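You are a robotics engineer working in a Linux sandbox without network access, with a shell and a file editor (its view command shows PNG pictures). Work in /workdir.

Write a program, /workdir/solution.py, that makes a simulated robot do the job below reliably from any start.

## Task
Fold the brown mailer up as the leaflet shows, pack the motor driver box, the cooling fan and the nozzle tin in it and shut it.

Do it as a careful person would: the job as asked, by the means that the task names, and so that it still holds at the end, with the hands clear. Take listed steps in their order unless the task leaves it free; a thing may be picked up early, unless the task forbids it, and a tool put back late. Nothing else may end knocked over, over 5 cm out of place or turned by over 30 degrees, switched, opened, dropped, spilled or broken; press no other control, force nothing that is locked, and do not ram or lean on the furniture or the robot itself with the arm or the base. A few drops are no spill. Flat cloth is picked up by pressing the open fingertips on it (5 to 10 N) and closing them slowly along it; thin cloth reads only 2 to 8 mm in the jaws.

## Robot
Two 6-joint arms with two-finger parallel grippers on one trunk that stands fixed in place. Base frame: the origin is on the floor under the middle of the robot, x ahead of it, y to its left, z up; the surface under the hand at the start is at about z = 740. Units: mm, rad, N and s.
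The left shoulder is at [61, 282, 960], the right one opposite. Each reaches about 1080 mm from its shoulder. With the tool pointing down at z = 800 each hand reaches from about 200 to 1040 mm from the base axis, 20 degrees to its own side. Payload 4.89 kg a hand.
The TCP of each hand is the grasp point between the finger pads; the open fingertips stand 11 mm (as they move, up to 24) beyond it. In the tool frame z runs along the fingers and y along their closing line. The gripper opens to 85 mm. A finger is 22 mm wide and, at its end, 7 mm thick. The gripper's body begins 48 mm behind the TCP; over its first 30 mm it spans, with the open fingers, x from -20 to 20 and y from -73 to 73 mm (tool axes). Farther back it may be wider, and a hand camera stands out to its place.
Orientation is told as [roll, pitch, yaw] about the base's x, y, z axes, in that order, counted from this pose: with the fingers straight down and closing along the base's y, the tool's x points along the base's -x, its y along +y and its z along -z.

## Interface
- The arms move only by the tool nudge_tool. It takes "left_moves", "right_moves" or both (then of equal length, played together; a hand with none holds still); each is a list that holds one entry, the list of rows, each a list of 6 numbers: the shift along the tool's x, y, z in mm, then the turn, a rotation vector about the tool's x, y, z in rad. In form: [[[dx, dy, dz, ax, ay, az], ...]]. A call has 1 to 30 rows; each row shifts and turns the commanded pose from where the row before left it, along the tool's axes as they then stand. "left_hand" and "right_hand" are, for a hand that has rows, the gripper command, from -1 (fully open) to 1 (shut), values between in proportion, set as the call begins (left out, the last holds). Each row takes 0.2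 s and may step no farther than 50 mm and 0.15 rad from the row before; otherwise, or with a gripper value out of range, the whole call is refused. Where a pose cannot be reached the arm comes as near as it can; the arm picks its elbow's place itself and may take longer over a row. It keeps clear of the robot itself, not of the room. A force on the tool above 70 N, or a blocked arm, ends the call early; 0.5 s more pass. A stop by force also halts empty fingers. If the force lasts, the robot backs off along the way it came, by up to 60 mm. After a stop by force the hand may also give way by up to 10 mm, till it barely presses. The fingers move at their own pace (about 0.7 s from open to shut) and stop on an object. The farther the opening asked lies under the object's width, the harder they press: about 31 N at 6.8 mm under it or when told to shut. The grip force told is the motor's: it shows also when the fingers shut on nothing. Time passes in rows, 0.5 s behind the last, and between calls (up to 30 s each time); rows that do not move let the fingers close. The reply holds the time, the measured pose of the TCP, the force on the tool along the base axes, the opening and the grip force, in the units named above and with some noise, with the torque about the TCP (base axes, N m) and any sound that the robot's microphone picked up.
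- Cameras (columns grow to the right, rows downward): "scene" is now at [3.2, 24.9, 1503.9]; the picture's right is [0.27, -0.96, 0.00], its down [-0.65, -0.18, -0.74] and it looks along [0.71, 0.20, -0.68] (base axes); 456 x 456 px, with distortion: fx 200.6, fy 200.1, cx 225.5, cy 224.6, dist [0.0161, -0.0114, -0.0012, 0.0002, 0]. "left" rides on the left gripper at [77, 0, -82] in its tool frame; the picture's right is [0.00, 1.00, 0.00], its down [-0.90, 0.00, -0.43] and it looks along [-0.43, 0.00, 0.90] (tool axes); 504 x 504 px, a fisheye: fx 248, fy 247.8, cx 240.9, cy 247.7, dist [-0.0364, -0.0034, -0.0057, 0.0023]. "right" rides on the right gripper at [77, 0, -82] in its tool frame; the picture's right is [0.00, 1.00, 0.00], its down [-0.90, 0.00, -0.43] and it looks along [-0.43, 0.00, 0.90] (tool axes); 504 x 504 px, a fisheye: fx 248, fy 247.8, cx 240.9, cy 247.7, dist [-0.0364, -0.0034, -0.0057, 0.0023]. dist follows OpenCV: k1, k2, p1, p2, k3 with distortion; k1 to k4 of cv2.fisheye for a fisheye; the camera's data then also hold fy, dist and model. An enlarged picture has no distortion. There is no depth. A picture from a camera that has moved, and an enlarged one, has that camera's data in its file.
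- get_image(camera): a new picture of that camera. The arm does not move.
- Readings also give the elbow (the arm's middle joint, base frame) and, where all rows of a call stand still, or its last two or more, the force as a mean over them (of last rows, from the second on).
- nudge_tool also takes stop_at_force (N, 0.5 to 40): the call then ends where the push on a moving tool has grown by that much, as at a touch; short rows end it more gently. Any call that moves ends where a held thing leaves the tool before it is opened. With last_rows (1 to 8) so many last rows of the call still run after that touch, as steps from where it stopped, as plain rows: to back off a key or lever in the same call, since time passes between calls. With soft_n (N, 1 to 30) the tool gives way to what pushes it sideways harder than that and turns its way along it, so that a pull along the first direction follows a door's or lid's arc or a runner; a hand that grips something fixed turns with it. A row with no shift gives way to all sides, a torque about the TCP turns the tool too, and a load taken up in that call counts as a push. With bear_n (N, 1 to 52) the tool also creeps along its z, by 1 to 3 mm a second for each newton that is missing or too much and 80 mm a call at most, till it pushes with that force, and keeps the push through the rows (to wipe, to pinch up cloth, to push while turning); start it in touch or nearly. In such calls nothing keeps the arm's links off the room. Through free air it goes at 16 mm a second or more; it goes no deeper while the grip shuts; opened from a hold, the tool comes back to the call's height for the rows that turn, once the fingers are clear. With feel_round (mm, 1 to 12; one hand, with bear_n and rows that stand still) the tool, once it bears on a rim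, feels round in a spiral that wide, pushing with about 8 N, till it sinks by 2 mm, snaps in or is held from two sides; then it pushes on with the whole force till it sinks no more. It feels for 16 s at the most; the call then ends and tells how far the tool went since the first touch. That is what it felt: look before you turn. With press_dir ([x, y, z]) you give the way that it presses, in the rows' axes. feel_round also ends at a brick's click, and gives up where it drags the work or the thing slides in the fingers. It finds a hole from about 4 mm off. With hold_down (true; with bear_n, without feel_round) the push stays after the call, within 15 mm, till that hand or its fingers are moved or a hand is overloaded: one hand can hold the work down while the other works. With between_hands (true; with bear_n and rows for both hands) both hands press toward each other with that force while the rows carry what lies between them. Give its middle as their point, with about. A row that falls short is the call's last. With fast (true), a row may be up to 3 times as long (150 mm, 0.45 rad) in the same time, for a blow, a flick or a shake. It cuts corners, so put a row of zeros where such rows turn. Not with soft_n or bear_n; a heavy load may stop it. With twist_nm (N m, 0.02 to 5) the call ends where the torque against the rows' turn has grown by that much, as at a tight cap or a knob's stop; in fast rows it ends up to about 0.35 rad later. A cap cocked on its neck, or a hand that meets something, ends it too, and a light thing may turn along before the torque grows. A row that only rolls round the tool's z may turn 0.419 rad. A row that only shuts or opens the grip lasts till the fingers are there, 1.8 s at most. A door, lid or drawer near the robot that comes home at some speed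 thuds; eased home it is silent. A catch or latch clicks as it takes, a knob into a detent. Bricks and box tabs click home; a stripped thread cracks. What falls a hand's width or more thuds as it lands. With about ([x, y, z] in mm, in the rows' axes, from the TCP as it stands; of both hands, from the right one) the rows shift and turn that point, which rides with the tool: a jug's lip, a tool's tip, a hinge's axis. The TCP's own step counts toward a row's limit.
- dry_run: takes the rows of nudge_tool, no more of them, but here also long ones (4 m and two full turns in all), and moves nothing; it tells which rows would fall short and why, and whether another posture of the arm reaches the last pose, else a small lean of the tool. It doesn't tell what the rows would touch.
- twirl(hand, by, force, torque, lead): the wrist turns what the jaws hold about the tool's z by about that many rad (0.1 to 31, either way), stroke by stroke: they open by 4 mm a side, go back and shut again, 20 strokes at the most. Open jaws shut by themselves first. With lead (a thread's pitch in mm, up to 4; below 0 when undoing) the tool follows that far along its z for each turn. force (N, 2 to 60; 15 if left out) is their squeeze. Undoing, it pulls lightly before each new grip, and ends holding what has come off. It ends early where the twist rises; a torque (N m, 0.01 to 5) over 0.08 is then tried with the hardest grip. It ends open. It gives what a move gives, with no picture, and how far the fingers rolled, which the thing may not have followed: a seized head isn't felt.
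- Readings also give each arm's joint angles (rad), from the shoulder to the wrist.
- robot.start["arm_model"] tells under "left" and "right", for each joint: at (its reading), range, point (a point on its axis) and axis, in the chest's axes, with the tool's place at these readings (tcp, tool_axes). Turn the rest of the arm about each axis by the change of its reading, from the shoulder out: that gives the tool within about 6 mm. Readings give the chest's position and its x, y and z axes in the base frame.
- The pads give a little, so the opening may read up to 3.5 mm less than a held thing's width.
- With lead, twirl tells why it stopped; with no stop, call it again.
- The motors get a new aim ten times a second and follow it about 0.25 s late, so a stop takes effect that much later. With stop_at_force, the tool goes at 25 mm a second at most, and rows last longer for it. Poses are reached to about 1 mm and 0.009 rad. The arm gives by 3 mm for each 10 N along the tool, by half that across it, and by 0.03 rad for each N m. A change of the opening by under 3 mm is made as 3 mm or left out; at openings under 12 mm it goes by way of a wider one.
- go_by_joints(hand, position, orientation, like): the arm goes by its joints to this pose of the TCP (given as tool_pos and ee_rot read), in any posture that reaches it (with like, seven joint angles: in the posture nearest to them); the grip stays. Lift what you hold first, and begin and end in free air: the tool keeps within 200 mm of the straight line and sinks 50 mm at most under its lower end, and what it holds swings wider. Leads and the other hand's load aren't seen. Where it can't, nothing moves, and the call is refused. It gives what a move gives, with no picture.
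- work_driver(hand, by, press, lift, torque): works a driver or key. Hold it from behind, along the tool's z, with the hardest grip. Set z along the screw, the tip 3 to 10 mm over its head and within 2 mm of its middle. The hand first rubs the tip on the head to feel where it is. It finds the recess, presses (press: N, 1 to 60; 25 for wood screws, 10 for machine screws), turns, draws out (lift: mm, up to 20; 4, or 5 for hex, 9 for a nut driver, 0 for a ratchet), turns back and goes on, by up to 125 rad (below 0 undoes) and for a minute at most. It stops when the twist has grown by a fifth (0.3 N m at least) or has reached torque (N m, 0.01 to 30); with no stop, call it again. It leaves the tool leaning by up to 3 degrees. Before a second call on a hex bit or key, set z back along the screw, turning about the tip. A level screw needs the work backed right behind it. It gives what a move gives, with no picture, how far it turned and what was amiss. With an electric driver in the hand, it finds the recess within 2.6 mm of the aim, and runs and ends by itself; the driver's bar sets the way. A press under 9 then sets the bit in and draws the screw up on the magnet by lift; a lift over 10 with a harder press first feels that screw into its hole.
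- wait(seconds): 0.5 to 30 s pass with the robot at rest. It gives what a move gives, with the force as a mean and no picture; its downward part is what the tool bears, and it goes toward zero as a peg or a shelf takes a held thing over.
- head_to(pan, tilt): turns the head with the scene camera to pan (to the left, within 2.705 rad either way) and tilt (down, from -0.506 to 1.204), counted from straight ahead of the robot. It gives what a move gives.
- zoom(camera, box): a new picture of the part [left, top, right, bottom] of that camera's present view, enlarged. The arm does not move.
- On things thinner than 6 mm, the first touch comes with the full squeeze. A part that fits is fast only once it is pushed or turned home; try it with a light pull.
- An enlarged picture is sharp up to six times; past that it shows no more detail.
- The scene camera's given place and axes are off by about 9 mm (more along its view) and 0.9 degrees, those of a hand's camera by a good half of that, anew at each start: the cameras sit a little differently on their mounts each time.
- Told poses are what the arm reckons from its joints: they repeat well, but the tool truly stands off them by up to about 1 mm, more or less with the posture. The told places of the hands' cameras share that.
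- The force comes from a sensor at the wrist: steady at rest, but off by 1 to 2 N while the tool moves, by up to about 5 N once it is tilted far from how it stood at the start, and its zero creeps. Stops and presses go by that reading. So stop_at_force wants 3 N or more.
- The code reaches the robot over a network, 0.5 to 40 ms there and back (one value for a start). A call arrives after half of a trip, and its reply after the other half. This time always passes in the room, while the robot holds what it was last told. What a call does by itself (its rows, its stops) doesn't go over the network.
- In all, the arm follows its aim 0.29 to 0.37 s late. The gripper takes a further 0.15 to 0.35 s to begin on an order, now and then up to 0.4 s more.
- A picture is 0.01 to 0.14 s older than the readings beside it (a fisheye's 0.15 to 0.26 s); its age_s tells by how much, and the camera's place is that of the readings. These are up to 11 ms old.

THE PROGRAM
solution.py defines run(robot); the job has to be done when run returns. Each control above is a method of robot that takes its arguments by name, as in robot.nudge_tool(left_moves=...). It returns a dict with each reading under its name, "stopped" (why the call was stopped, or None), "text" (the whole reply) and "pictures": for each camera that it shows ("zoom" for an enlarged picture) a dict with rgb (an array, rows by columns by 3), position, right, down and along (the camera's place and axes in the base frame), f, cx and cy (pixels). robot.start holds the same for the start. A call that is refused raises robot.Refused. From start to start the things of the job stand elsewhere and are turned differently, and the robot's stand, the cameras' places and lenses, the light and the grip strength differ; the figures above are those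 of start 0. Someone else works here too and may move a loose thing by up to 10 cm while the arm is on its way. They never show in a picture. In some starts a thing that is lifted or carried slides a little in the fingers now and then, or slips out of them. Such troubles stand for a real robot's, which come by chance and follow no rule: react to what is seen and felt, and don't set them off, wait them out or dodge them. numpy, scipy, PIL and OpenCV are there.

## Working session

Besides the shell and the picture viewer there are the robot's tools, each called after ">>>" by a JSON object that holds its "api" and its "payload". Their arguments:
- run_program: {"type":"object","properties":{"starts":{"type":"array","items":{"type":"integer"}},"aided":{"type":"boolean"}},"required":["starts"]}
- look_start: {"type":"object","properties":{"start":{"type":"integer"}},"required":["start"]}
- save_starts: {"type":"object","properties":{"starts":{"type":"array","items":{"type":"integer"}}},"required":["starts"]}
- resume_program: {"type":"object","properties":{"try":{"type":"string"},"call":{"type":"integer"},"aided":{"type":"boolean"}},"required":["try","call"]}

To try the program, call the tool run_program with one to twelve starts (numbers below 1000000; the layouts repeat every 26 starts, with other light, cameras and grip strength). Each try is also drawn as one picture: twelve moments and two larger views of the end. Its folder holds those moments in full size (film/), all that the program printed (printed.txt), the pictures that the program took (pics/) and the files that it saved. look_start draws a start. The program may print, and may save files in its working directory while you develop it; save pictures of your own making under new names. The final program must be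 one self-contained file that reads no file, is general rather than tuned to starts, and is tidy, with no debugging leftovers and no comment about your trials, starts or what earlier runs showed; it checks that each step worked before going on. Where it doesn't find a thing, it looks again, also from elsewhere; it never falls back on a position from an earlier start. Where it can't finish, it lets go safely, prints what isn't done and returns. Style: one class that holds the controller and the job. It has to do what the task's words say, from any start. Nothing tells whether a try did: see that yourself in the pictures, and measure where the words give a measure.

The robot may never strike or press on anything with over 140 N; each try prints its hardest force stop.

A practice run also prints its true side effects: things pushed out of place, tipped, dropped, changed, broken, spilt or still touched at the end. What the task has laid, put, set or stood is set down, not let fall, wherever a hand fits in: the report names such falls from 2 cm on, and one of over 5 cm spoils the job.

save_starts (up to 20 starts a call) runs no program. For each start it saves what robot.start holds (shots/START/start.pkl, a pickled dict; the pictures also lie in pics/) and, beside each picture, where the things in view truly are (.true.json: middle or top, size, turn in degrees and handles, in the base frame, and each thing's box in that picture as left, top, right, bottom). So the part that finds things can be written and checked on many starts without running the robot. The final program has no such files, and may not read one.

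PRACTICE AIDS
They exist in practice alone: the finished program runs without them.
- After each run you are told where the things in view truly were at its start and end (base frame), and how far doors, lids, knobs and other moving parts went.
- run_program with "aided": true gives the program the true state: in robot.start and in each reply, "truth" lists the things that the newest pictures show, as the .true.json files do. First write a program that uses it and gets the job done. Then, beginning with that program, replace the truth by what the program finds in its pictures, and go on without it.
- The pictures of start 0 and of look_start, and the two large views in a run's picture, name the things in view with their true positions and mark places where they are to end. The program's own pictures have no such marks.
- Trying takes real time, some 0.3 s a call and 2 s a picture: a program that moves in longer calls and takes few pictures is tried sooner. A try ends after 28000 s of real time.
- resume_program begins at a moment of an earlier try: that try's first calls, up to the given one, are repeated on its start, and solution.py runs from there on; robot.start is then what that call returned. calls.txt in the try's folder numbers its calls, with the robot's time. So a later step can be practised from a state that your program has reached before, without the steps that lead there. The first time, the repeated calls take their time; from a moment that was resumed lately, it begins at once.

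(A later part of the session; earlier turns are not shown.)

>>> {"api": "run_program", "payload": {"starts": [39,68,44,46,47,49,50,51], "aided": true}}

```text
start 39: the program ran to its end; ended at 40 s after 45 calls; force stops 0; side effects: none; picture: runs/051_start39/film.png
truly, at the start (base frame, mm): brown mailer middle [582.0, 508.0, 741.0], turned -56.0 degrees; motor driver box middle [333.0, 689.0, 748.0], turned -7.0 degrees; brown mailer inside top [585.0, 510.0, 743.0], turned -56.0 degrees; cooling fan middle [798.0, 209.0, 748.0], turned -82.0 degrees; nozzle tin middle [639.0, 251.0, 748.0], turned -65.0 degrees; brown mailer left front ear middle [446.0, 548.0, 741.0], turned to -0.0 degrees (shut 90.0, open 0.0); brown mailer front wall middle [507.0, 457.0, 741.0], turned to 0.0 degrees (shut 90.0, open 0.0); brown mailer left outer wall middle [513.0, 610.0, 741.0], turned to -0.0 degrees (shut 90.0, open 0.0); brown mailer left wall top middle [491.0, 641.0, 741.0], turned to 0.0 degrees (shut 90.0, open 0.0); brown mailer left inner wall middle [470.0, 672.0, 741.0], turned to 0.0 degrees (shut 90.0, open 0.0); brown mailer left back ear middle [594.0, 649.0, 741.0], turned to 0.0 degrees (shut 90.0, open 0.0); brown mailer right front ear middle [570.0, 366.0, 741.0], turned to -0.0 degrees (shut 90.0, open 0.0); brown mailer back wall middle [657.0, 559.0, 741.0], turned to -0.0 degrees (shut 90.0, open 0.0); brown mailer right outer wall middle [651.0, 406.0, 741.0], turned to -0.0 degrees (shut 90.0, open 0.0); brown mailer right wall top middle [672.0, 375.0, 741.0], turned to 0.0 degrees (shut 90.0, open 0.0); brown mailer left lid wing middle [673.0, 694.0, 741.0], turned to 0.0 degrees (shut 90.0, open 0.0)
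truly, at the end (base frame, mm): brown mailer middle [582.0, 508.0, 741.0], turned -56.0 degrees; motor driver box middle [333.0, 689.0, 748.0], turned -7.0 degrees; brown mailer inside top [585.0, 510.0, 743.0], turned -56.0 degrees; cooling fan middle [798.0, 209.0, 748.0], turned -82.0 degrees; nozzle tin middle [639.0, 251.0, 748.0], turned -65.0 degrees; brown mailer left front ear middle [446.0, 548.0, 741.0], turned to -0.0 degrees (shut 90.0, open 0.0); brown mailer right inner wall middle [693.0, 344.0, 741.0], turned to 0.0 degrees (shut 90.0, open 0.0); brown mailer left inner wall middle [470.0, 672.0, 741.0], turned to 0.0 degrees (shut 90.0, open 0.0); brown mailer right wall top middle [672.0, 375.0, 741.0], turned to 0.0 degrees (shut 90.0, open 0.0); brown mailer right front ear middle [570.0, 366.0, 741.0], turned to -0.0 degrees (shut 90.0, open 0.0); brown mailer left wall top middle [491.0, 641.0, 741.0], turned to 0.0 degrees (shut 90.0, open 0.0); brown mailer left outer wall middle [513.0, 610.0, 741.0], turned to -0.0 degrees (shut 90.0, open 0.0); brown mailer right outer wall middle [651.0, 406.0, 741.0], turned to -0.0 degrees (shut 90.0, open 0.0)
truly, parts that move: brown mailer left front ear turns from 90 (shut) to 0 (open) degrees: -0 at the start, -0 to -0 on the way, -0 at the end; brown mailer front wall turns from 90 (shut) to 0 (open) degrees: 0 at the start, 0 to 0 on the way, 0 at the end; brown mailer left outer wall turns from 90 (shut) to 0 (open) degrees: -0 at the start, -0 to -0 on the way, -0 at the end; brown mailer left wall top turns from 90 (shut) to 0 (open) degrees: 0 at the start, 0 to 0 on the way, 0 at the end; brown mailer left inner wall turns from 90 (shut) to 0 (open) degrees: 0 at the start, 0 to 0 on the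 way, 0 at the end; brown mailer left back ear turns from 90 (shut) to 0 (open) degrees: 0 at the start, 0 to 0 on the way, 0 at the end; brown mailer right front ear turns from 90 (shut) to 0 (open) degrees: -0 at the start, -0 to -0 on the way, -0 at the end; brown mailer back wall turns from 90 (shut) to 0 (open) degrees: -0 at the start, -0 to -0 on the way, -0 at the end
  >> 14 right hand out of reach, approached as far as the arm can: row 4 (row 4: the arm would meet the other arm; short by 19.0 mm and 0.14 rad)
Trying again, because out of reach.
trouble #14 t12 off[ -1.1 -27.9  -0.7]
  >> 16 right hand out of reach, approached as far as the arm can: row 4 (row 4: the arm would meet the other arm; short by 15.0 mm and 0.0 rad)
Trying again, because the mailer is not in sight.
trouble #24 t22 off[ -0.9 -27.6  -1. ]
Trying again, because the mailer is not in sight.
trouble #33 t29 off[ -0.9 -27.6  -1. ]
Stopped, because the mailer is not in sight. Not done: find the mailer and the items; set the motor driver box aside; set the cooling fan aside; set the nozzle tin aside; slide the blank within reach; raise the back wall; raise the front wall; fold the right front ear in; fold the right back ear in; roll and lock the right side; fold the left front ear in; fold the left back ear in; roll and lock the left side; pack the motor driver box; pack the cooling fan; pack the nozzle tin; fold the tuck flap; fold the right wing; fold the left wing; shut the lid.
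trouble #42 t37 off[ -0.9 -27.6  -1. ]

start 68: the program ran to its end; ended at 790 s after 564 calls; force stops 0; side effects: none; picture: runs/051_start68/film.png
truly, at the start (base frame, mm): brown mailer middle [818.0, -38.0, 741.0], turned 20.0 degrees; motor driver box middle [736.0, 377.0, 748.0], turned -46.0 degrees; brown mailer inside top [817.0, -34.0, 743.0], turned 20.0 degrees; cooling fan middle [806.0, -303.0, 748.0], turned -136.0 degrees; nozzle tin middle [712.0, -386.0, 748.0], turned -64.0 degrees; brown mailer tuck flap middle [727.0, 212.0, 741.0], turned to -0.0 degrees (shut 90.0, open 0.0); brown mailer left lid wing middle [660.0, 96.0, 741.0], turned to 0.0 degrees (shut 90.0, open 0.0); brown mailer lid middle [757.0, 132.0, 741.0], turned to -0.0 degrees (shut 90.0, open 0.0); brown mailer right lid wing middle [853.0, 166.0, 741.0], turned to 0.0 degrees (shut 90.0, open 0.0); brown mailer left back ear middle [684.0, 9.0, 741.0], turned to 0.0 degrees (shut 90.0, open 0.0); brown mailer back wall middle [787.0, 48.0, 741.0], turned to -0.0 degrees (shut 90.0, open 0.0); brown mailer left front ear middle [745.0, -160.0, 741.0], turned to -0.0 degrees (shut 90.0, open 0.0); brown mailer right back ear middle [891.0, 84.0, 741.0], turned to 0.0 degrees (shut 90.0, open 0.0); brown mailer left inner wall middle [632.0, -106.0, 741.0], turned to -0.0 degrees (shut 90.0, open 0.0); brown mailer left wall top middle [667.0, -93.0, 741.0], turned to -0.0 degrees (shut 90.0, open 0.0); brown mailer left outer wall middle [702.0, -80.0, 741.0], turned to -0.0 degrees (shut 90.0, open 0.0)
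truly, at the end (base frame, mm): brown mailer middle [715.0, -3.0, 741.0], turned -99.0 degrees; brown mailer right wall top middle [701.0, -87.0, 810.0], turned to 92.9 degrees (shut 90.0, open 0.0); brown mailer left wall top middle [729.0, 82.0, 810.0], turned to 93.0 degrees (shut 90.0, open 0.0); brown mailer right outer wall middle [701.0, -90.0, 776.0], turned to 89.6 degrees (shut 90.0, open 0.0); brown mailer right front ear middle [670.0, -81.0, 775.0], turned to 89.5 degrees (shut 90.0, open 0.0); brown mailer right lid wing middle [704.0, -77.0, 783.0], turned to 93.6 degrees (shut 90.0, open 0.0); brown mailer left outer wall middle [730.0, 85.0, 776.0], turned to 89.6 degrees (shut 90.0, open 0.0); brown mailer right inner wall middle [702.0, -83.0, 776.0], turned to 86.5 degrees (shut 90.0, open 0.0); brown mailer left lid wing middle [729.0, 71.0, 783.0], turned to 93.9 degrees (shut 90.0, open 0.0); brown mailer left inner wall middle [728.0, 78.0, 776.0], turned to 86.4 degrees (shut 90.0, open 0.0); brown mailer lid middle [715.0, -3.0, 808.0], turned to 91.5 degrees (shut 90.0, open 0.0); brown mailer front wall middle [659.0, 7.0, 776.0], turned to 89.3 degrees (shut 90.0, open 0.0); brown mailer tuck flap middle [662.0, 6.0, 775.0], turned to 88.1 degrees (shut 90.0, open 0.0)
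truly, parts that move: brown mailer tuck flap turns from 90 (shut) to 0 (open) degrees: -0 at the start, -0 to 112.8 on the way, 88.1 at the end; brown mailer left lid wing turns from 90 (shut) to 0 (open) degrees: 0 at the start, 0 to 172 on the way, 93.9 at the end; brown mailer lid turns from 90 (shut) to 0 (open) degrees: -0 at the start, -71.1 to 91.5 on the way, 91.5 at the end; brown mailer right lid wing turns from 90 (shut) to 0 (open) degrees: 0 at the start, 0 to 172 on the way, 93.6 at the end; brown mailer left back ear turns from 90 (shut) to 0 (open) degrees: 0 at the start, -74.6 to 172 on the way, 89.5 at the end; brown mailer back wall turns from 90 (shut) to 0 (open) degrees: -0 at the start, -0 to 160.3 on the way, 90.9 at the end; brown mailer left front ear turns from 90 (shut) to 0 (open) degrees: -0 at the start, -78.8 to 172 on the way, 89.5 at the end; brown mailer right back ear turns from 90 (shut) to 0 (open) degrees: 0 at the start, -72.7 to 168.9 on the way, 89.5 at the end
  >> 266 heard: click, click
  >> 324 heard: click, click
The mailer is folded, packed and shut.

start 44: the program ran to its end; ended at 800 s after 582 calls; force stops 0; side effects: none; picture: runs/051_start44/film.png
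truly, at the start (base frame, mm): brown mailer middle [741.0, 125.0, 741.0], turned -113.0 degrees; motor driver box middle [648.0, 336.0, 748.0], turned -55.0 degrees; brown mailer inside top [745.0, 124.0, 743.0], turned -113.0 degrees; cooling fan middle [840.0, -122.0, 748.0], turned -26.0 degrees; nozzle tin middle [648.0, -306.0, 748.0], turned -156.0 degrees; brown mailer left front ear middle [700.0, 262.0, 741.0], turned to -0.0 degrees (shut 90.0, open 0.0); brown mailer front wall middle [657.0, 160.0, 741.0], turned to 0.0 degrees (shut 90.0, open 0.0); brown mailer left outer wall middle [788.0, 239.0, 741.0], turned to -0.0 degrees (shut 90.0, open 0.0); brown mailer left wall top middle [803.0, 274.0, 741.0], turned to 0.0 degrees (shut 90.0, open 0.0); brown mailer left inner wall middle [817.0, 308.0, 741.0], turned to 0.0 degrees (shut 90.0, open 0.0); brown mailer right front ear middle [616.0, 58.0, 741.0], turned to -0.0 degrees (shut 90.0, open 0.0); brown mailer left back ear middle [866.0, 193.0, 741.0], turned to 0.0 degrees (shut 90.0, open 0.0); brown mailer back wall middle [825.0, 91.0, 741.0], turned to -0.0 degrees (shut 90.0, open 0.0); brown mailer right inner wall middle [665.0, -57.0, 741.0], turned to 0.0 degrees (shut 90.0, open 0.0); brown mailer right outer wall middle [694.0, 12.0, 741.0], turned to -0.0 degrees (shut 90.0, open 0.0); brown mailer right wall top middle [679.0, -23.0, 741.0], turned to 0.0 degrees (shut 90.0, open 0.0)
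truly, at the end (base frame, mm): brown mailer middle [713.0, -1.0, 741.0], turned -98.0 degrees; brown mailer right wall top middle [701.0, -85.0, 810.0], turned to 93.8 degrees (shut 90.0, open 0.0); brown mailer left wall top middle [724.0, 84.0, 811.0], turned to 89.3 degrees (shut 90.0, open 0.0); brown mailer right front ear middle [670.0, -81.0, 775.0], turned to 89.5 degrees (shut 90.0, open 0.0); brown mailer right outer wall middle [701.0, -88.0, 776.0], turned to 89.6 degrees (shut 90.0, open 0.0); brown mailer right lid wing middle [704.0, -76.0, 783.0], turned to 92.9 degrees (shut 90.0, open 0.0); brown mailer right inner wall middle [702.0, -81.0, 776.0], turned to 85.6 degrees (shut 90.0, open 0.0); brown mailer left outer wall middle [724.0, 87.0, 776.0], turned to 89.6 degrees (shut 90.0, open 0.0); brown mailer left lid wing middle [724.0, 74.0, 783.0], turned to 93.0 degrees (shut 90.0, open 0.0); brown mailer left inner wall middle [724.0, 80.0, 777.0], turned to 90.1 degrees (shut 90.0, open 0.0); brown mailer lid middle [713.0, -1.0, 808.0], turned to 91.5 degrees (shut 90.0, open 0.0); brown mailer front wall middle [656.0, 7.0, 776.0], turned to 89.4 degrees (shut 90.0, open 0.0); brown mailer tuck flap middle [659.0, 7.0, 775.0], turned to 88.1 degrees (shut 90.0, open 0.0)
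truly, parts that move: brown mailer left front ear turns from 90 (shut) to 0 (open) degrees: -0 at the start, -78.8 to 172 on the way, 89.5 at the end; brown mailer front wall turns from 90 (shut) to 0 (open) degrees: 0 at the start, 0 to 161.9 on the way, 89.4 at the end; brown mailer left outer wall turns from 90 (shut) to 0 (open) degrees: -0 at the start, -0 to 90.5 on the way, 89.6 at the end; brown mailer left wall top turns from 90 (shut) to 0 (open) degrees: 0 at the start, -1.3 to 94.2 on the way, 89.3 at the end; brown mailer left inner wall turns from 90 (shut) to 0 (open) degrees: 0 at the start, 0 to 134.1 on the way, 90.1 at the end; brown mailer right front ear turns from 90 (shut) to 0 (open) degrees: -0 at the start, -78.8 to 169.4 on the way, 89.5 at the end; brown mailer left back ear turns from 90 (shut) to 0 (open) degrees: 0 at the start, -51.3 to 172 on the way, 89.5 at the end; brown mailer back wall turns from 90 (shut) to 0 (open) degrees: -0 at the start, -0 to 153.8 on the way, 90.9 at the end
  >> 264 heard: click, click
  >> 322 heard: click, click
The mailer is folded, packed and shut.

start 46: the program ran to its end; ended at 108 s after 79 calls; force stops 0; side effects: none; picture: runs/051_start46/film.png
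truly, at the start (base frame, mm): brown mailer middle [758.0, 145.0, 741.0], turned -61.0 degrees; motor driver box middle [722.0, 431.0, 748.0], turned 144.0 degrees; brown mailer inside top [761.0, 147.0, 743.0], turned -61.0 degrees; cooling fan middle [692.0, -230.0, 748.0], turned -38.0 degrees; nozzle tin middle [806.0, -238.0, 748.0], turned -160.0 degrees; brown mailer left front ear middle [626.0, 198.0, 741.0], turned to -0.0 degrees (shut 90.0, open 0.0); brown mailer left wall top middle [680.0, 285.0, 741.0], turned to 0.0 degrees (shut 90.0, open 0.0); brown mailer left inner wall middle [661.0, 318.0, 741.0], turned to 0.0 degrees (shut 90.0, open 0.0); brown mailer left outer wall middle [698.0, 252.0, 741.0], turned to -0.0 degrees (shut 90.0, open 0.0); brown mailer front wall middle [678.0, 101.0, 741.0], turned to 0.0 degrees (shut 90.0, open 0.0); brown mailer left back ear middle [783.0, 284.0, 741.0], turned to 0.0 degrees (shut 90.0, open 0.0); brown mailer right front ear middle [733.0, 5.0, 741.0], turned to -0.0 degrees (shut 90.0, open 0.0); brown mailer back wall middle [837.0, 189.0, 741.0], turned to -0.0 degrees (shut 90.0, open 0.0); brown mailer left lid wing middle [865.0, 322.0, 741.0], turned to 0.0 degrees (shut 90.0, open 0.0)
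truly, at the end (base frame, mm): brown mailer middle [758.0, 145.0, 741.0], turned -61.0 degrees; motor driver box middle [722.0, 431.0, 748.0], turned 144.0 degrees; brown mailer inside top [761.0, 147.0, 743.0], turned -61.0 degrees; cooling fan middle [692.0, -230.0, 748.0], turned -38.0 degrees; nozzle tin middle [806.0, -238.0, 748.0], turned -160.0 degrees
truly, parts that move: brown mailer left front ear turns from 90 (shut) to 0 (open) degrees: -0 at the start, -0 to -0 on the way, -0 at the end; brown mailer left wall top turns from 90 (shut) to 0 (open) degrees: 0 at the start, 0 to 0 on the way, 0 at the end; brown mailer left inner wall turns from 90 (shut) to 0 (open) degrees: 0 at the start, 0 to 0 on the way, 0 at the end; brown mailer left outer wall turns from 90 (shut) to 0 (open) degrees: -0 at the start, -0 to -0 on the way, -0 at the end; brown mailer front wall turns from 90 (shut) to 0 (open) degrees: 0 at the start, 0 to 0 on the way, 0 at the end; brown mailer left back ear turns from 90 (shut) to 0 (open) degrees: 0 at the start, 0 to 0 on the way, 0 at the end; brown mailer right front ear turns from 90 (shut) to 0 (open) degrees: -0 at the start, -0 to -0 on the way, -0 at the end; brown mailer back wall turns from 90 (shut) to 0 (open) degrees: -0 at the start, -0 to -0 on the way, -0 at the end
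  >> 37 left hand out of reach, approached as far as the arm can: row 11 (row 11: the arm would meet the robot's body; short by 40.0 mm and 0.0 rad)
Trying again, because out of reach.
trouble #37 t50 off[-0.4 -0.5 -0.2]
  >> 40 left hand out of reach, approached as far as the arm can: row 2 (row 2: the arm would meet the robot's body; short by 42.0 mm and 0.0 rad)
  >> 50 left hand out of reach, approached as far as the arm can: row 2 (row 2: the arm would meet the robot's body; short by 42.0 mm and 0.0 rad)
Trying again, because out of reach.
trouble #50 t72 off[-0.8 -0.  -0.1]
  >> 53 left hand out of reach, approached as far as the arm can: row 2 (row 2: the arm would meet the robot's body; short by 42.0 mm and 0.0 rad)
  >> 63 left hand out of reach, approached as far as the arm can: row 2 (row 2: the arm would meet the robot's body; short by 42.0 mm and 0.0 rad)
Trying again, because out of reach.
trouble #63 t90 off[-0.8 -0.  -0.1]
  >> 66 left hand out of reach, approached as far as the arm can: row 2 (row 2: the arm would meet the robot's body; short by 42.0 mm and 0.0 rad)
  >> 76 left hand out of reach, approached as far as the arm can: row 2 (row 2: the arm would meet the robot's body; short by 42.0 mm and 0.0 rad)
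Stopped, because out of reach. Not done: set the cooling fan aside; set the nozzle tin aside; slide the blank within reach; raise the back wall; raise the front wall; fold the right front ear in; fold the right back ear in; roll and lock the right side; fold the left front ear in; fold the left back ear in; roll and lock the left side; pack the motor driver box; pack the cooling fan; pack the nozzle tin; fold the tuck flap; fold the right wing; fold the left wing; shut the lid.
trouble #76 t106 off[-0.8 -0.  -0.1]
  >> 79 left hand out of reach, approached as far as the arm can: row 2 (row 2: the arm would meet the robot's body; short by 42.0 mm and 0.0 rad)

start 47: the program ran to its end; ended at 318 s after 175 calls; force stops 0; side effects: motor driver box was let fall 2 cm into its place; picture: runs/051_start47/film.png
truly, at the start (base frame, mm): brown mailer middle [762.0, -48.0, 741.0], turned -108.0 degrees; motor driver box middle [699.0, 229.0, 748.0], turned 61.0 degrees; brown mailer inside top [766.0, -49.0, 743.0], turned -108.0 degrees; cooling fan middle [792.0, -354.0, 748.0], turned -111.0 degrees; nozzle tin middle [682.0, -405.0, 748.0], turned -69.0 degrees; brown mailer right inner wall middle [702.0, -237.0, 741.0], turned to 0.0 degrees (shut 90.0, open 0.0); brown mailer right wall top middle [713.0, -201.0, 741.0], turned to 0.0 degrees (shut 90.0, open 0.0); brown mailer left front ear middle [710.0, 84.0, 741.0], turned to -0.0 degrees (shut 90.0, open 0.0); brown mailer right outer wall middle [725.0, -165.0, 741.0], turned to -0.0 degrees (shut 90.0, open 0.0); brown mailer front wall middle [676.0, -20.0, 741.0], turned to 0.0 degrees (shut 90.0, open 0.0); brown mailer right back ear middle [814.0, -180.0, 741.0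], turned to 0.0 degrees (shut 90.0, open 0.0); brown mailer right front ear middle [643.0, -126.0, 741.0], turned to -0.0 degrees (shut 90.0, open 0.0); brown mailer left outer wall middle [800.0, 69.0, 741.0], turned to -0.0 degrees (shut 90.0, open 0.0); brown mailer left wall top middle [811.0, 105.0, 741.0], turned to 0.0 degrees (shut 90.0, open 0.0); brown mailer right lid wing middle [903.0, -200.0, 741.0], turned to 0.0 degrees (shut 90.0, open 0.0); brown mailer left inner wall middle [822.0, 141.0, 741.0], turned to 0.0 degrees (shut 90.0, open 0.0)
truly, at the end (base frame, mm): brown mailer middle [762.0, -55.0, 742.0], turned -106.0 degrees; motor driver box middle [684.0, 194.0, 748.0], turned 61.0 degrees; brown mailer inside top [765.0, -56.0, 743.0], turned -106.0 degrees; cooling fan middle [792.0, -354.0, 748.0], turned -111.0 degrees; nozzle tin middle [682.0, -405.0, 748.0], turned -69.0 degrees; brown mailer left front ear middle [706.0, 75.0, 741.0], turned to 0.0 degrees (shut 90.0, open 0.0); brown mailer right inner wall middle [707.0, -246.0, 742.0], turned to -0.0 degrees (shut 90.0, open 0.0); brown mailer right wall top middle [717.0, -210.0, 742.0], turned to -0.0 degrees (shut 90.0, open 0.0); brown mailer front wall middle [674.0, -30.0, 741.0], turned to 0.0 degrees (shut 90.0, open 0.0); brown mailer left wall top middle [806.0, 99.0, 742.0], turned to -0.0 degrees (shut 90.0, open 0.0); brown mailer left inner wall middle [816.0, 135.0, 742.0], turned to -0.0 degrees (shut 90.0, open 0.0); brown mailer left outer wall middle [795.0, 63.0, 742.0], turned to 0.0 degrees (shut 90.0, open 0.0); brown mailer right outer wall middle [728.0, -174.0, 742.0], turned to 0.0 degrees (shut 90.0, open 0.0); brown mailer right front ear middle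 [645.0, -136.0, 741.0], turned to 0.0 degrees (shut 90.0, open 0.0); brown mailer right back ear middle [817.0, -186.0, 742.0], turned to 0.0 degrees (shut 90.0, open 0.0)
truly, parts that move: brown mailer right inner wall turns from 90 (shut) to 0 (open) degrees: 0 at the start, 0 to 0 on the way, -0 at the end; brown mailer right wall top turns from 90 (shut) to 0 (open) degrees: 0 at the start, 0 to 0 on the way, -0 at the end; brown mailer left front ear turns from 90 (shut) to 0 (open) degrees: -0 at the start, -0 to -0 on the way, 0 at the end; brown mailer right outer wall turns from 90 (shut) to 0 (open) degrees: -0 at the start, -0 to -0 on the way, 0 at the end; brown mailer front wall turns from 90 (shut) to 0 (open) degrees: 0 at the start, 0 to 0 on the way, 0 at the end; brown mailer right back ear turns from 90 (shut) to 0 (open) degrees: 0 at the start, 0 to 0 on the way, 0 at the end; brown mailer right front ear turns from 90 (shut) to 0 (open) degrees: -0 at the start, -0 to -0 on the way, 0 at the end; brown mailer left outer wall turns from 90 (shut) to 0 (open) degrees: -0 at the start, -0 to -0 on the way, 0 at the end
  >> 56 left hand out of reach, approached as far as the arm can: row 24 (row 24: the arm would meet the robot's body; short by 5.0 mm and 0.0 rad)
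Trying again, because out of reach.
trouble #56 t91 off[7.4 2.1 1.9]
  >> 93 left hand out of reach, approached as far as the arm can: row 24 (row 24: the arm would meet the robot's body; short by 6.0 mm and 0.017 rad)
Trying again, because out of reach.
trouble #93 t161 off[0.  0.3 0.2]
  >> 130 left hand out of reach, approached as far as the arm can: row 24 (row 24: the arm would meet the robot's body; short by 8.0 mm and 0.017 rad)
Trying again, because out of reach.
trouble #130 t230 off[-0.1  0.2  0.1]
  >> 167 left hand out of reach, approached as far as the arm can: row 24 (row 24: the arm would meet the robot's body; short by 8.0 mm and 0.017 rad)
Stopped, because out of reach. Not done: set the motor driver box aside; set the cooling fan aside; set the nozzle tin aside; slide the blank within reach; raise the back wall; raise the front wall; fold the right front ear in; fold the right back ear in; roll and lock the right side; fold the left front ear in; fold the left back ear in; roll and lock the left side; pack the motor driver box; pack the cooling fan; pack the nozzle tin; fold the tuck flap; fold the right wing; fold the left wing; shut the lid.
trouble #167 t302 off[-0.1  0.2  0.2]

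start 49: the program ran to its end; ended at 769 s after 540 calls; force stops 0; side effects: none; picture: runs/051_start49/film.png
truly, at the start (base frame, mm): brown mailer middle [743.0, 206.0, 741.0], turned -119.0 degrees; motor driver box middle [726.0, 446.0, 748.0], turned -39.0 degrees; brown mailer inside top [747.0, 204.0, 743.0], turned -119.0 degrees; cooling fan middle [903.0, -176.0, 748.0], turned 127.0 degrees; nozzle tin middle [653.0, -95.0, 748.0], turned -95.0 degrees; brown mailer right inner wall middle [646.0, 33.0, 741.0], turned to 0.0 degrees (shut 90.0, open 0.0); brown mailer right wall top middle [665.0, 66.0, 741.0], turned to 0.0 degrees (shut 90.0, open 0.0); brown mailer right back ear middle [768.0, 66.0, 741.0], turned to 0.0 degrees (shut 90.0, open 0.0); brown mailer left front ear middle [719.0, 346.0, 741.0], turned to -0.0 degrees (shut 90.0, open 0.0); brown mailer right outer wall middle [683.0, 99.0, 741.0], turned to -0.0 degrees (shut 90.0, open 0.0); brown mailer right lid wing middle [850.0, 28.0, 741.0], turned to 0.0 degrees (shut 90.0, open 0.0); brown mailer front wall middle [664.0, 250.0, 741.0], turned to 0.0 degrees (shut 90.0, open 0.0); brown mailer right front ear middle [611.0, 154.0, 741.0], turned to -0.0 degrees (shut 90.0, open 0.0); brown mailer left wall top middle [822.0, 346.0, 741.0], turned to 0.0 degrees (shut 90.0, open 0.0); brown mailer left outer wall middle [804.0, 313.0, 741.0], turned to -0.0 degrees (shut 90.0, open 0.0); brown mailer left inner wall middle [840.0, 378.0, 741.0], turned to 0.0 degrees (shut 90.0, open 0.0)
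truly, at the end (base frame, mm): brown mailer middle [698.0, 12.0, 741.0], turned -97.0 degrees; brown mailer right wall top middle [687.0, -73.0, 810.0], turned to 92.9 degrees (shut 90.0, open 0.0); brown mailer left wall top middle [709.0, 96.0, 810.0], turned to 93.0 degrees (shut 90.0, open 0.0); brown mailer right front ear middle [655.0, -69.0, 775.0], turned to 89.5 degrees (shut 90.0, open 0.0); brown mailer right outer wall middle [686.0, -76.0, 776.0], turned to 89.6 degrees (shut 90.0, open 0.0); brown mailer right lid wing middle [690.0, -63.0, 783.0], turned to 94.0 degrees (shut 90.0, open 0.0); brown mailer right inner wall middle [687.0, -69.0, 776.0], turned to 86.5 degrees (shut 90.0, open 0.0); brown mailer left outer wall middle [709.0, 100.0, 776.0], turned to 89.6 degrees (shut 90.0, open 0.0); brown mailer left lid wing middle [709.0, 86.0, 783.0], turned to 94.5 degrees (shut 90.0, open 0.0); brown mailer left inner wall middle [708.0, 93.0, 776.0], turned to 86.4 degrees (shut 90.0, open 0.0); brown mailer lid middle [698.0, 12.0, 808.0], turned to 91.5 degrees (shut 90.0, open 0.0); brown mailer front wall middle [641.0, 19.0, 776.0], turned to 89.3 degrees (shut 90.0, open 0.0); brown mailer tuck flap middle [644.0, 19.0, 775.0], turned to 88.2 degrees (shut 90.0, open 0.0)
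truly, parts that move: brown mailer right inner wall turns from 90 (shut) to 0 (open) degrees: 0 at the start, 0 to 132.4 on the way, 86.5 at the end; brown mailer right wall top turns from 90 (shut) to 0 (open) degrees: 0 at the start, -1.1 to 94.4 on the way, 92.9 at the end; brown mailer right back ear turns from 90 (shut) to 0 (open) degrees: 0 at the start, -70.6 to 169.1 on the way, 89.5 at the end; brown mailer left front ear turns from 90 (shut) to 0 (open) degrees: -0 at the start, -78.8 to 172 on the way, 89.5 at the end; brown mailer right outer wall turns from 90 (shut) to 0 (open) degrees: -0 at the start, -0 to 90.4 on the way, 89.6 at the end; brown mailer right lid wing turns from 90 (shut) to 0 (open) degrees: 0 at the start, 0 to 172 on the way, 94 at the end; brown mailer front wall turns from 90 (shut) to 0 (open) degrees: 0 at the start, 0 to 162 on the way, 89.3 at the end; brown mailer right front ear turns from 90 (shut) to 0 (open) degrees: -0 at the start, -78.8 to 167.9 on the way, 89.5 at the end
  >> 251 heard: click, click
  >> 308 heard: click, click
The mailer is folded, packed and shut.

start 50: the program ran to its end; ended at 756 s after 546 calls; force stops 0; side effects: none; picture: runs/051_start50/film.png
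truly, at the start (base frame, mm): brown mailer middle [747.0, 87.0, 741.0], turned -124.0 degrees; motor driver box middle [731.0, 436.0, 748.0], turned -145.0 degrees; brown mailer inside top [751.0, 85.0, 743.0], turned -124.0 degrees; cooling fan middle [878.0, -277.0, 748.0], turned 133.0 degrees; nozzle tin middle [783.0, -207.0, 748.0], turned 156.0 degrees; brown mailer right inner wall middle [636.0, -77.0, 741.0], turned to 0.0 degrees (shut 90.0, open 0.0); brown mailer right wall top middle [657.0, -46.0, 741.0], turned to 0.0 degrees (shut 90.0, open 0.0); brown mailer left front ear middle [735.0, 228.0, 741.0], turned to -0.0 degrees (shut 90.0, open 0.0); brown mailer front wall middle [672.0, 138.0, 741.0], turned to 0.0 degrees (shut 90.0, open 0.0); brown mailer right outer wall middle [678.0, -15.0, 741.0], turned to -0.0 degrees (shut 90.0, open 0.0); brown mailer right back ear middle [760.0, -55.0, 741.0], turned to 0.0 degrees (shut 90.0, open 0.0); brown mailer right lid wing middle [839.0, -99.0, 741.0], turned to 0.0 degrees (shut 90.0, open 0.0); brown mailer right front ear middle [611.0, 46.0, 741.0], turned to -0.0 degrees (shut 90.0, open 0.0); brown mailer left outer wall middle [816.0, 189.0, 741.0], turned to -0.0 degrees (shut 90.0, open 0.0); brown mailer left wall top middle [837.0, 220.0, 741.0], turned to 0.0 degrees (shut 90.0, open 0.0); brown mailer left inner wall middle [858.0, 251.0, 741.0], turned to 0.0 degrees (shut 90.0, open 0.0)
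truly, at the end (base frame, mm): brown mailer middle [696.0, 62.0, 741.0], turned -98.0 degrees; brown mailer right wall top middle [684.0, -22.0, 810.0], turned to 93.6 degrees (shut 90.0, open 0.0); brown mailer left wall top middle [708.0, 147.0, 810.0], turned to 93.3 degrees (shut 90.0, open 0.0); brown mailer right front ear middle [653.0, -17.0, 775.0], turned to 89.5 degrees (shut 90.0, open 0.0); brown mailer right outer wall middle [683.0, -25.0, 776.0], turned to 89.6 degrees (shut 90.0, open 0.0); brown mailer right lid wing middle [687.0, -12.0, 783.0], turned to 93.9 degrees (shut 90.0, open 0.0); brown mailer right inner wall middle [685.0, -18.0, 776.0], turned to 85.8 degrees (shut 90.0, open 0.0); brown mailer left outer wall middle [709.0, 150.0, 776.0], turned to 89.6 degrees (shut 90.0, open 0.0); brown mailer left lid wing middle [708.0, 136.0, 783.0], turned to 94.5 degrees (shut 90.0, open 0.0); brown mailer left inner wall middle [708.0, 143.0, 776.0], turned to 86.1 degrees (shut 90.0, open 0.0); brown mailer lid middle [697.0, 62.0, 808.0], turned to 91.5 degrees (shut 90.0, open 0.0); brown mailer front wall middle [640.0, 70.0, 776.0], turned to 89.3 degrees (shut 90.0, open 0.0); brown mailer tuck flap middle [643.0, 70.0, 775.0], turned to 88.1 degrees (shut 90.0, open 0.0)
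truly, parts that move: brown mailer right inner wall turns from 90 (shut) to 0 (open) degrees: 0 at the start, -0.1 to 132.8 on the way, 85.8 at the end; brown mailer right wall top turns from 90 (shut) to 0 (open) degrees: 0 at the start, -0.4 to 95.2 on the way, 93.6 at the end; brown mailer left front ear turns from 90 (shut) to 0 (open) degrees: -0 at the start, -78.8 to 172 on the way, 89.5 at the end; brown mailer front wall turns from 90 (shut) to 0 (open) degrees: 0 at the start, 0 to 161.9 on the way, 89.3 at the end; brown mailer right outer wall turns from 90 (shut) to 0 (open) degrees: -0 at the start, -0 to 90.4 on the way, 89.6 at the end; brown mailer right back ear turns from 90 (shut) to 0 (open) degrees: 0 at the start, -72.2 to 170 on the way, 89.5 at the end; brown mailer right lid wing turns from 90 (shut) to 0 (open) degrees: 0 at the start, 0 to 172 on the way, 93.9 at the end; brown mailer right front ear turns from 90 (shut) to 0 (open) degrees: -0 at the start, -78.8 to 170 on the way, 89.5 at the end
  >> 257 heard: click, click
  >> 315 heard: click, click
The mailer is folded, packed and shut.

start 51: the program ran to its end; ended at 758 s after 569 calls; force stops 0; side effects: none; picture: runs/051_start51/film.png
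truly, at the start (base frame, mm): brown mailer middle [762.0, 261.0, 741.0], turned -118.0 degrees; motor driver box middle [703.0, 499.0, 748.0], turned 104.0 degrees; brown mailer inside top [766.0, 259.0, 743.0], turned -118.0 degrees; cooling fan middle [790.0, -263.0, 748.0], turned 74.0 degrees; nozzle tin middle [684.0, -69.0, 748.0], turned -167.0 degrees; brown mailer left front ear middle [733.0, 400.0, 741.0], turned to -0.0 degrees (shut 90.0, open 0.0); brown mailer front wall middle [682.0, 303.0, 741.0], turned to 0.0 degrees (shut 90.0, open 0.0); brown mailer left outer wall middle [819.0, 370.0, 741.0], turned to -0.0 degrees (shut 90.0, open 0.0); brown mailer left wall top middle [836.0, 403.0, 741.0], turned to 0.0 degrees (shut 90.0, open 0.0); brown mailer left inner wall middle [854.0, 436.0, 741.0], turned to 0.0 degrees (shut 90.0, open 0.0); brown mailer right inner wall middle [670.0, 85.0, 741.0], turned to 0.0 degrees (shut 90.0, open 0.0); brown mailer right front ear middle [632.0, 205.0, 741.0], turned to -0.0 degrees (shut 90.0, open 0.0); brown mailer left back ear middle [892.0, 317.0, 741.0], turned to 0.0 degrees (shut 90.0, open 0.0); brown mailer right wall top middle [688.0, 118.0, 741.0], turned to 0.0 degrees (shut 90.0, open 0.0); brown mailer back wall middle [843.0, 219.0, 741.0], turned to -0.0 degrees (shut 90.0, open 0.0); brown mailer right outer wall middle [705.0, 152.0, 741.0], turned to -0.0 degrees (shut 90.0, open 0.0)
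truly, at the end (base frame, mm): brown mailer middle [699.0, 87.0, 741.0], turned -97.0 degrees; brown mailer right wall top middle [689.0, 2.0, 810.0], turned to 93.3 degrees (shut 90.0, open 0.0); brown mailer left wall top middle [709.0, 171.0, 810.0], turned to 93.0 degrees (shut 90.0, open 0.0); brown mailer right front ear middle [658.0, 6.0, 775.0], turned to 89.5 degrees (shut 90.0, open 0.0); brown mailer right outer wall middle [689.0, -1.0, 776.0], turned to 89.6 degrees (shut 90.0, open 0.0); brown mailer right lid wing middle [692.0, 12.0, 783.0], turned to 94.0 degrees (shut 90.0, open 0.0); brown mailer left outer wall middle [709.0, 175.0, 776.0], turned to 89.6 degrees (shut 90.0, open 0.0); brown mailer right inner wall middle [690.0, 6.0, 776.0], turned to 86.1 degrees (shut 90.0, open 0.0); brown mailer left lid wing middle [709.0, 161.0, 783.0], turned to 94.3 degrees (shut 90.0, open 0.0); brown mailer left inner wall middle [708.0, 168.0, 776.0], turned to 86.4 degrees (shut 90.0, open 0.0); brown mailer lid middle [699.0, 87.0, 808.0], turned to 91.5 degrees (shut 90.0, open 0.0); brown mailer front wall middle [642.0, 93.0, 776.0], turned to 89.3 degrees (shut 90.0, open 0.0); brown mailer tuck flap middle [645.0, 93.0, 775.0], turned to 88.2 degrees (shut 90.0, open 0.0)
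truly, parts that move: brown mailer left front ear turns from 90 (shut) to 0 (open) degrees: -0 at the start, -78.8 to 172 on the way, 89.5 at the end; brown mailer front wall turns from 90 (shut) to 0 (open) degrees: 0 at the start, 0 to 162 on the way, 89.3 at the end; brown mailer left outer wall turns from 90 (shut) to 0 (open) degrees: -0 at the start, -0.1 to 90.4 on the way, 89.6 at the end; brown mailer left wall top turns from 90 (shut) to 0 (open) degrees: 0 at the start, -1.3 to 94.1 on the way, 93 at the end; brown mailer left inner wall turns from 90 (shut) to 0 (open) degrees: 0 at the start, 0 to 134.5 on the way, 86.4 at the end; brown mailer right inner wall turns from 90 (shut) to 0 (open) degrees: 0 at the start, 0 to 131.9 on the way, 86.1 at the end; brown mailer right front ear turns from 90 (shut) to 0 (open) degrees: -0 at the start, -78.8 to 169.8 on the way, 89.5 at the end; brown mailer left back ear turns from 90 (shut) to 0 (open) degrees: 0 at the start, -71.9 to 172 on the way, 89.5 at the end
  >> 244 heard: click, click
  >> 301 heard: click, click
The mailer is folded, packed and shut.
```

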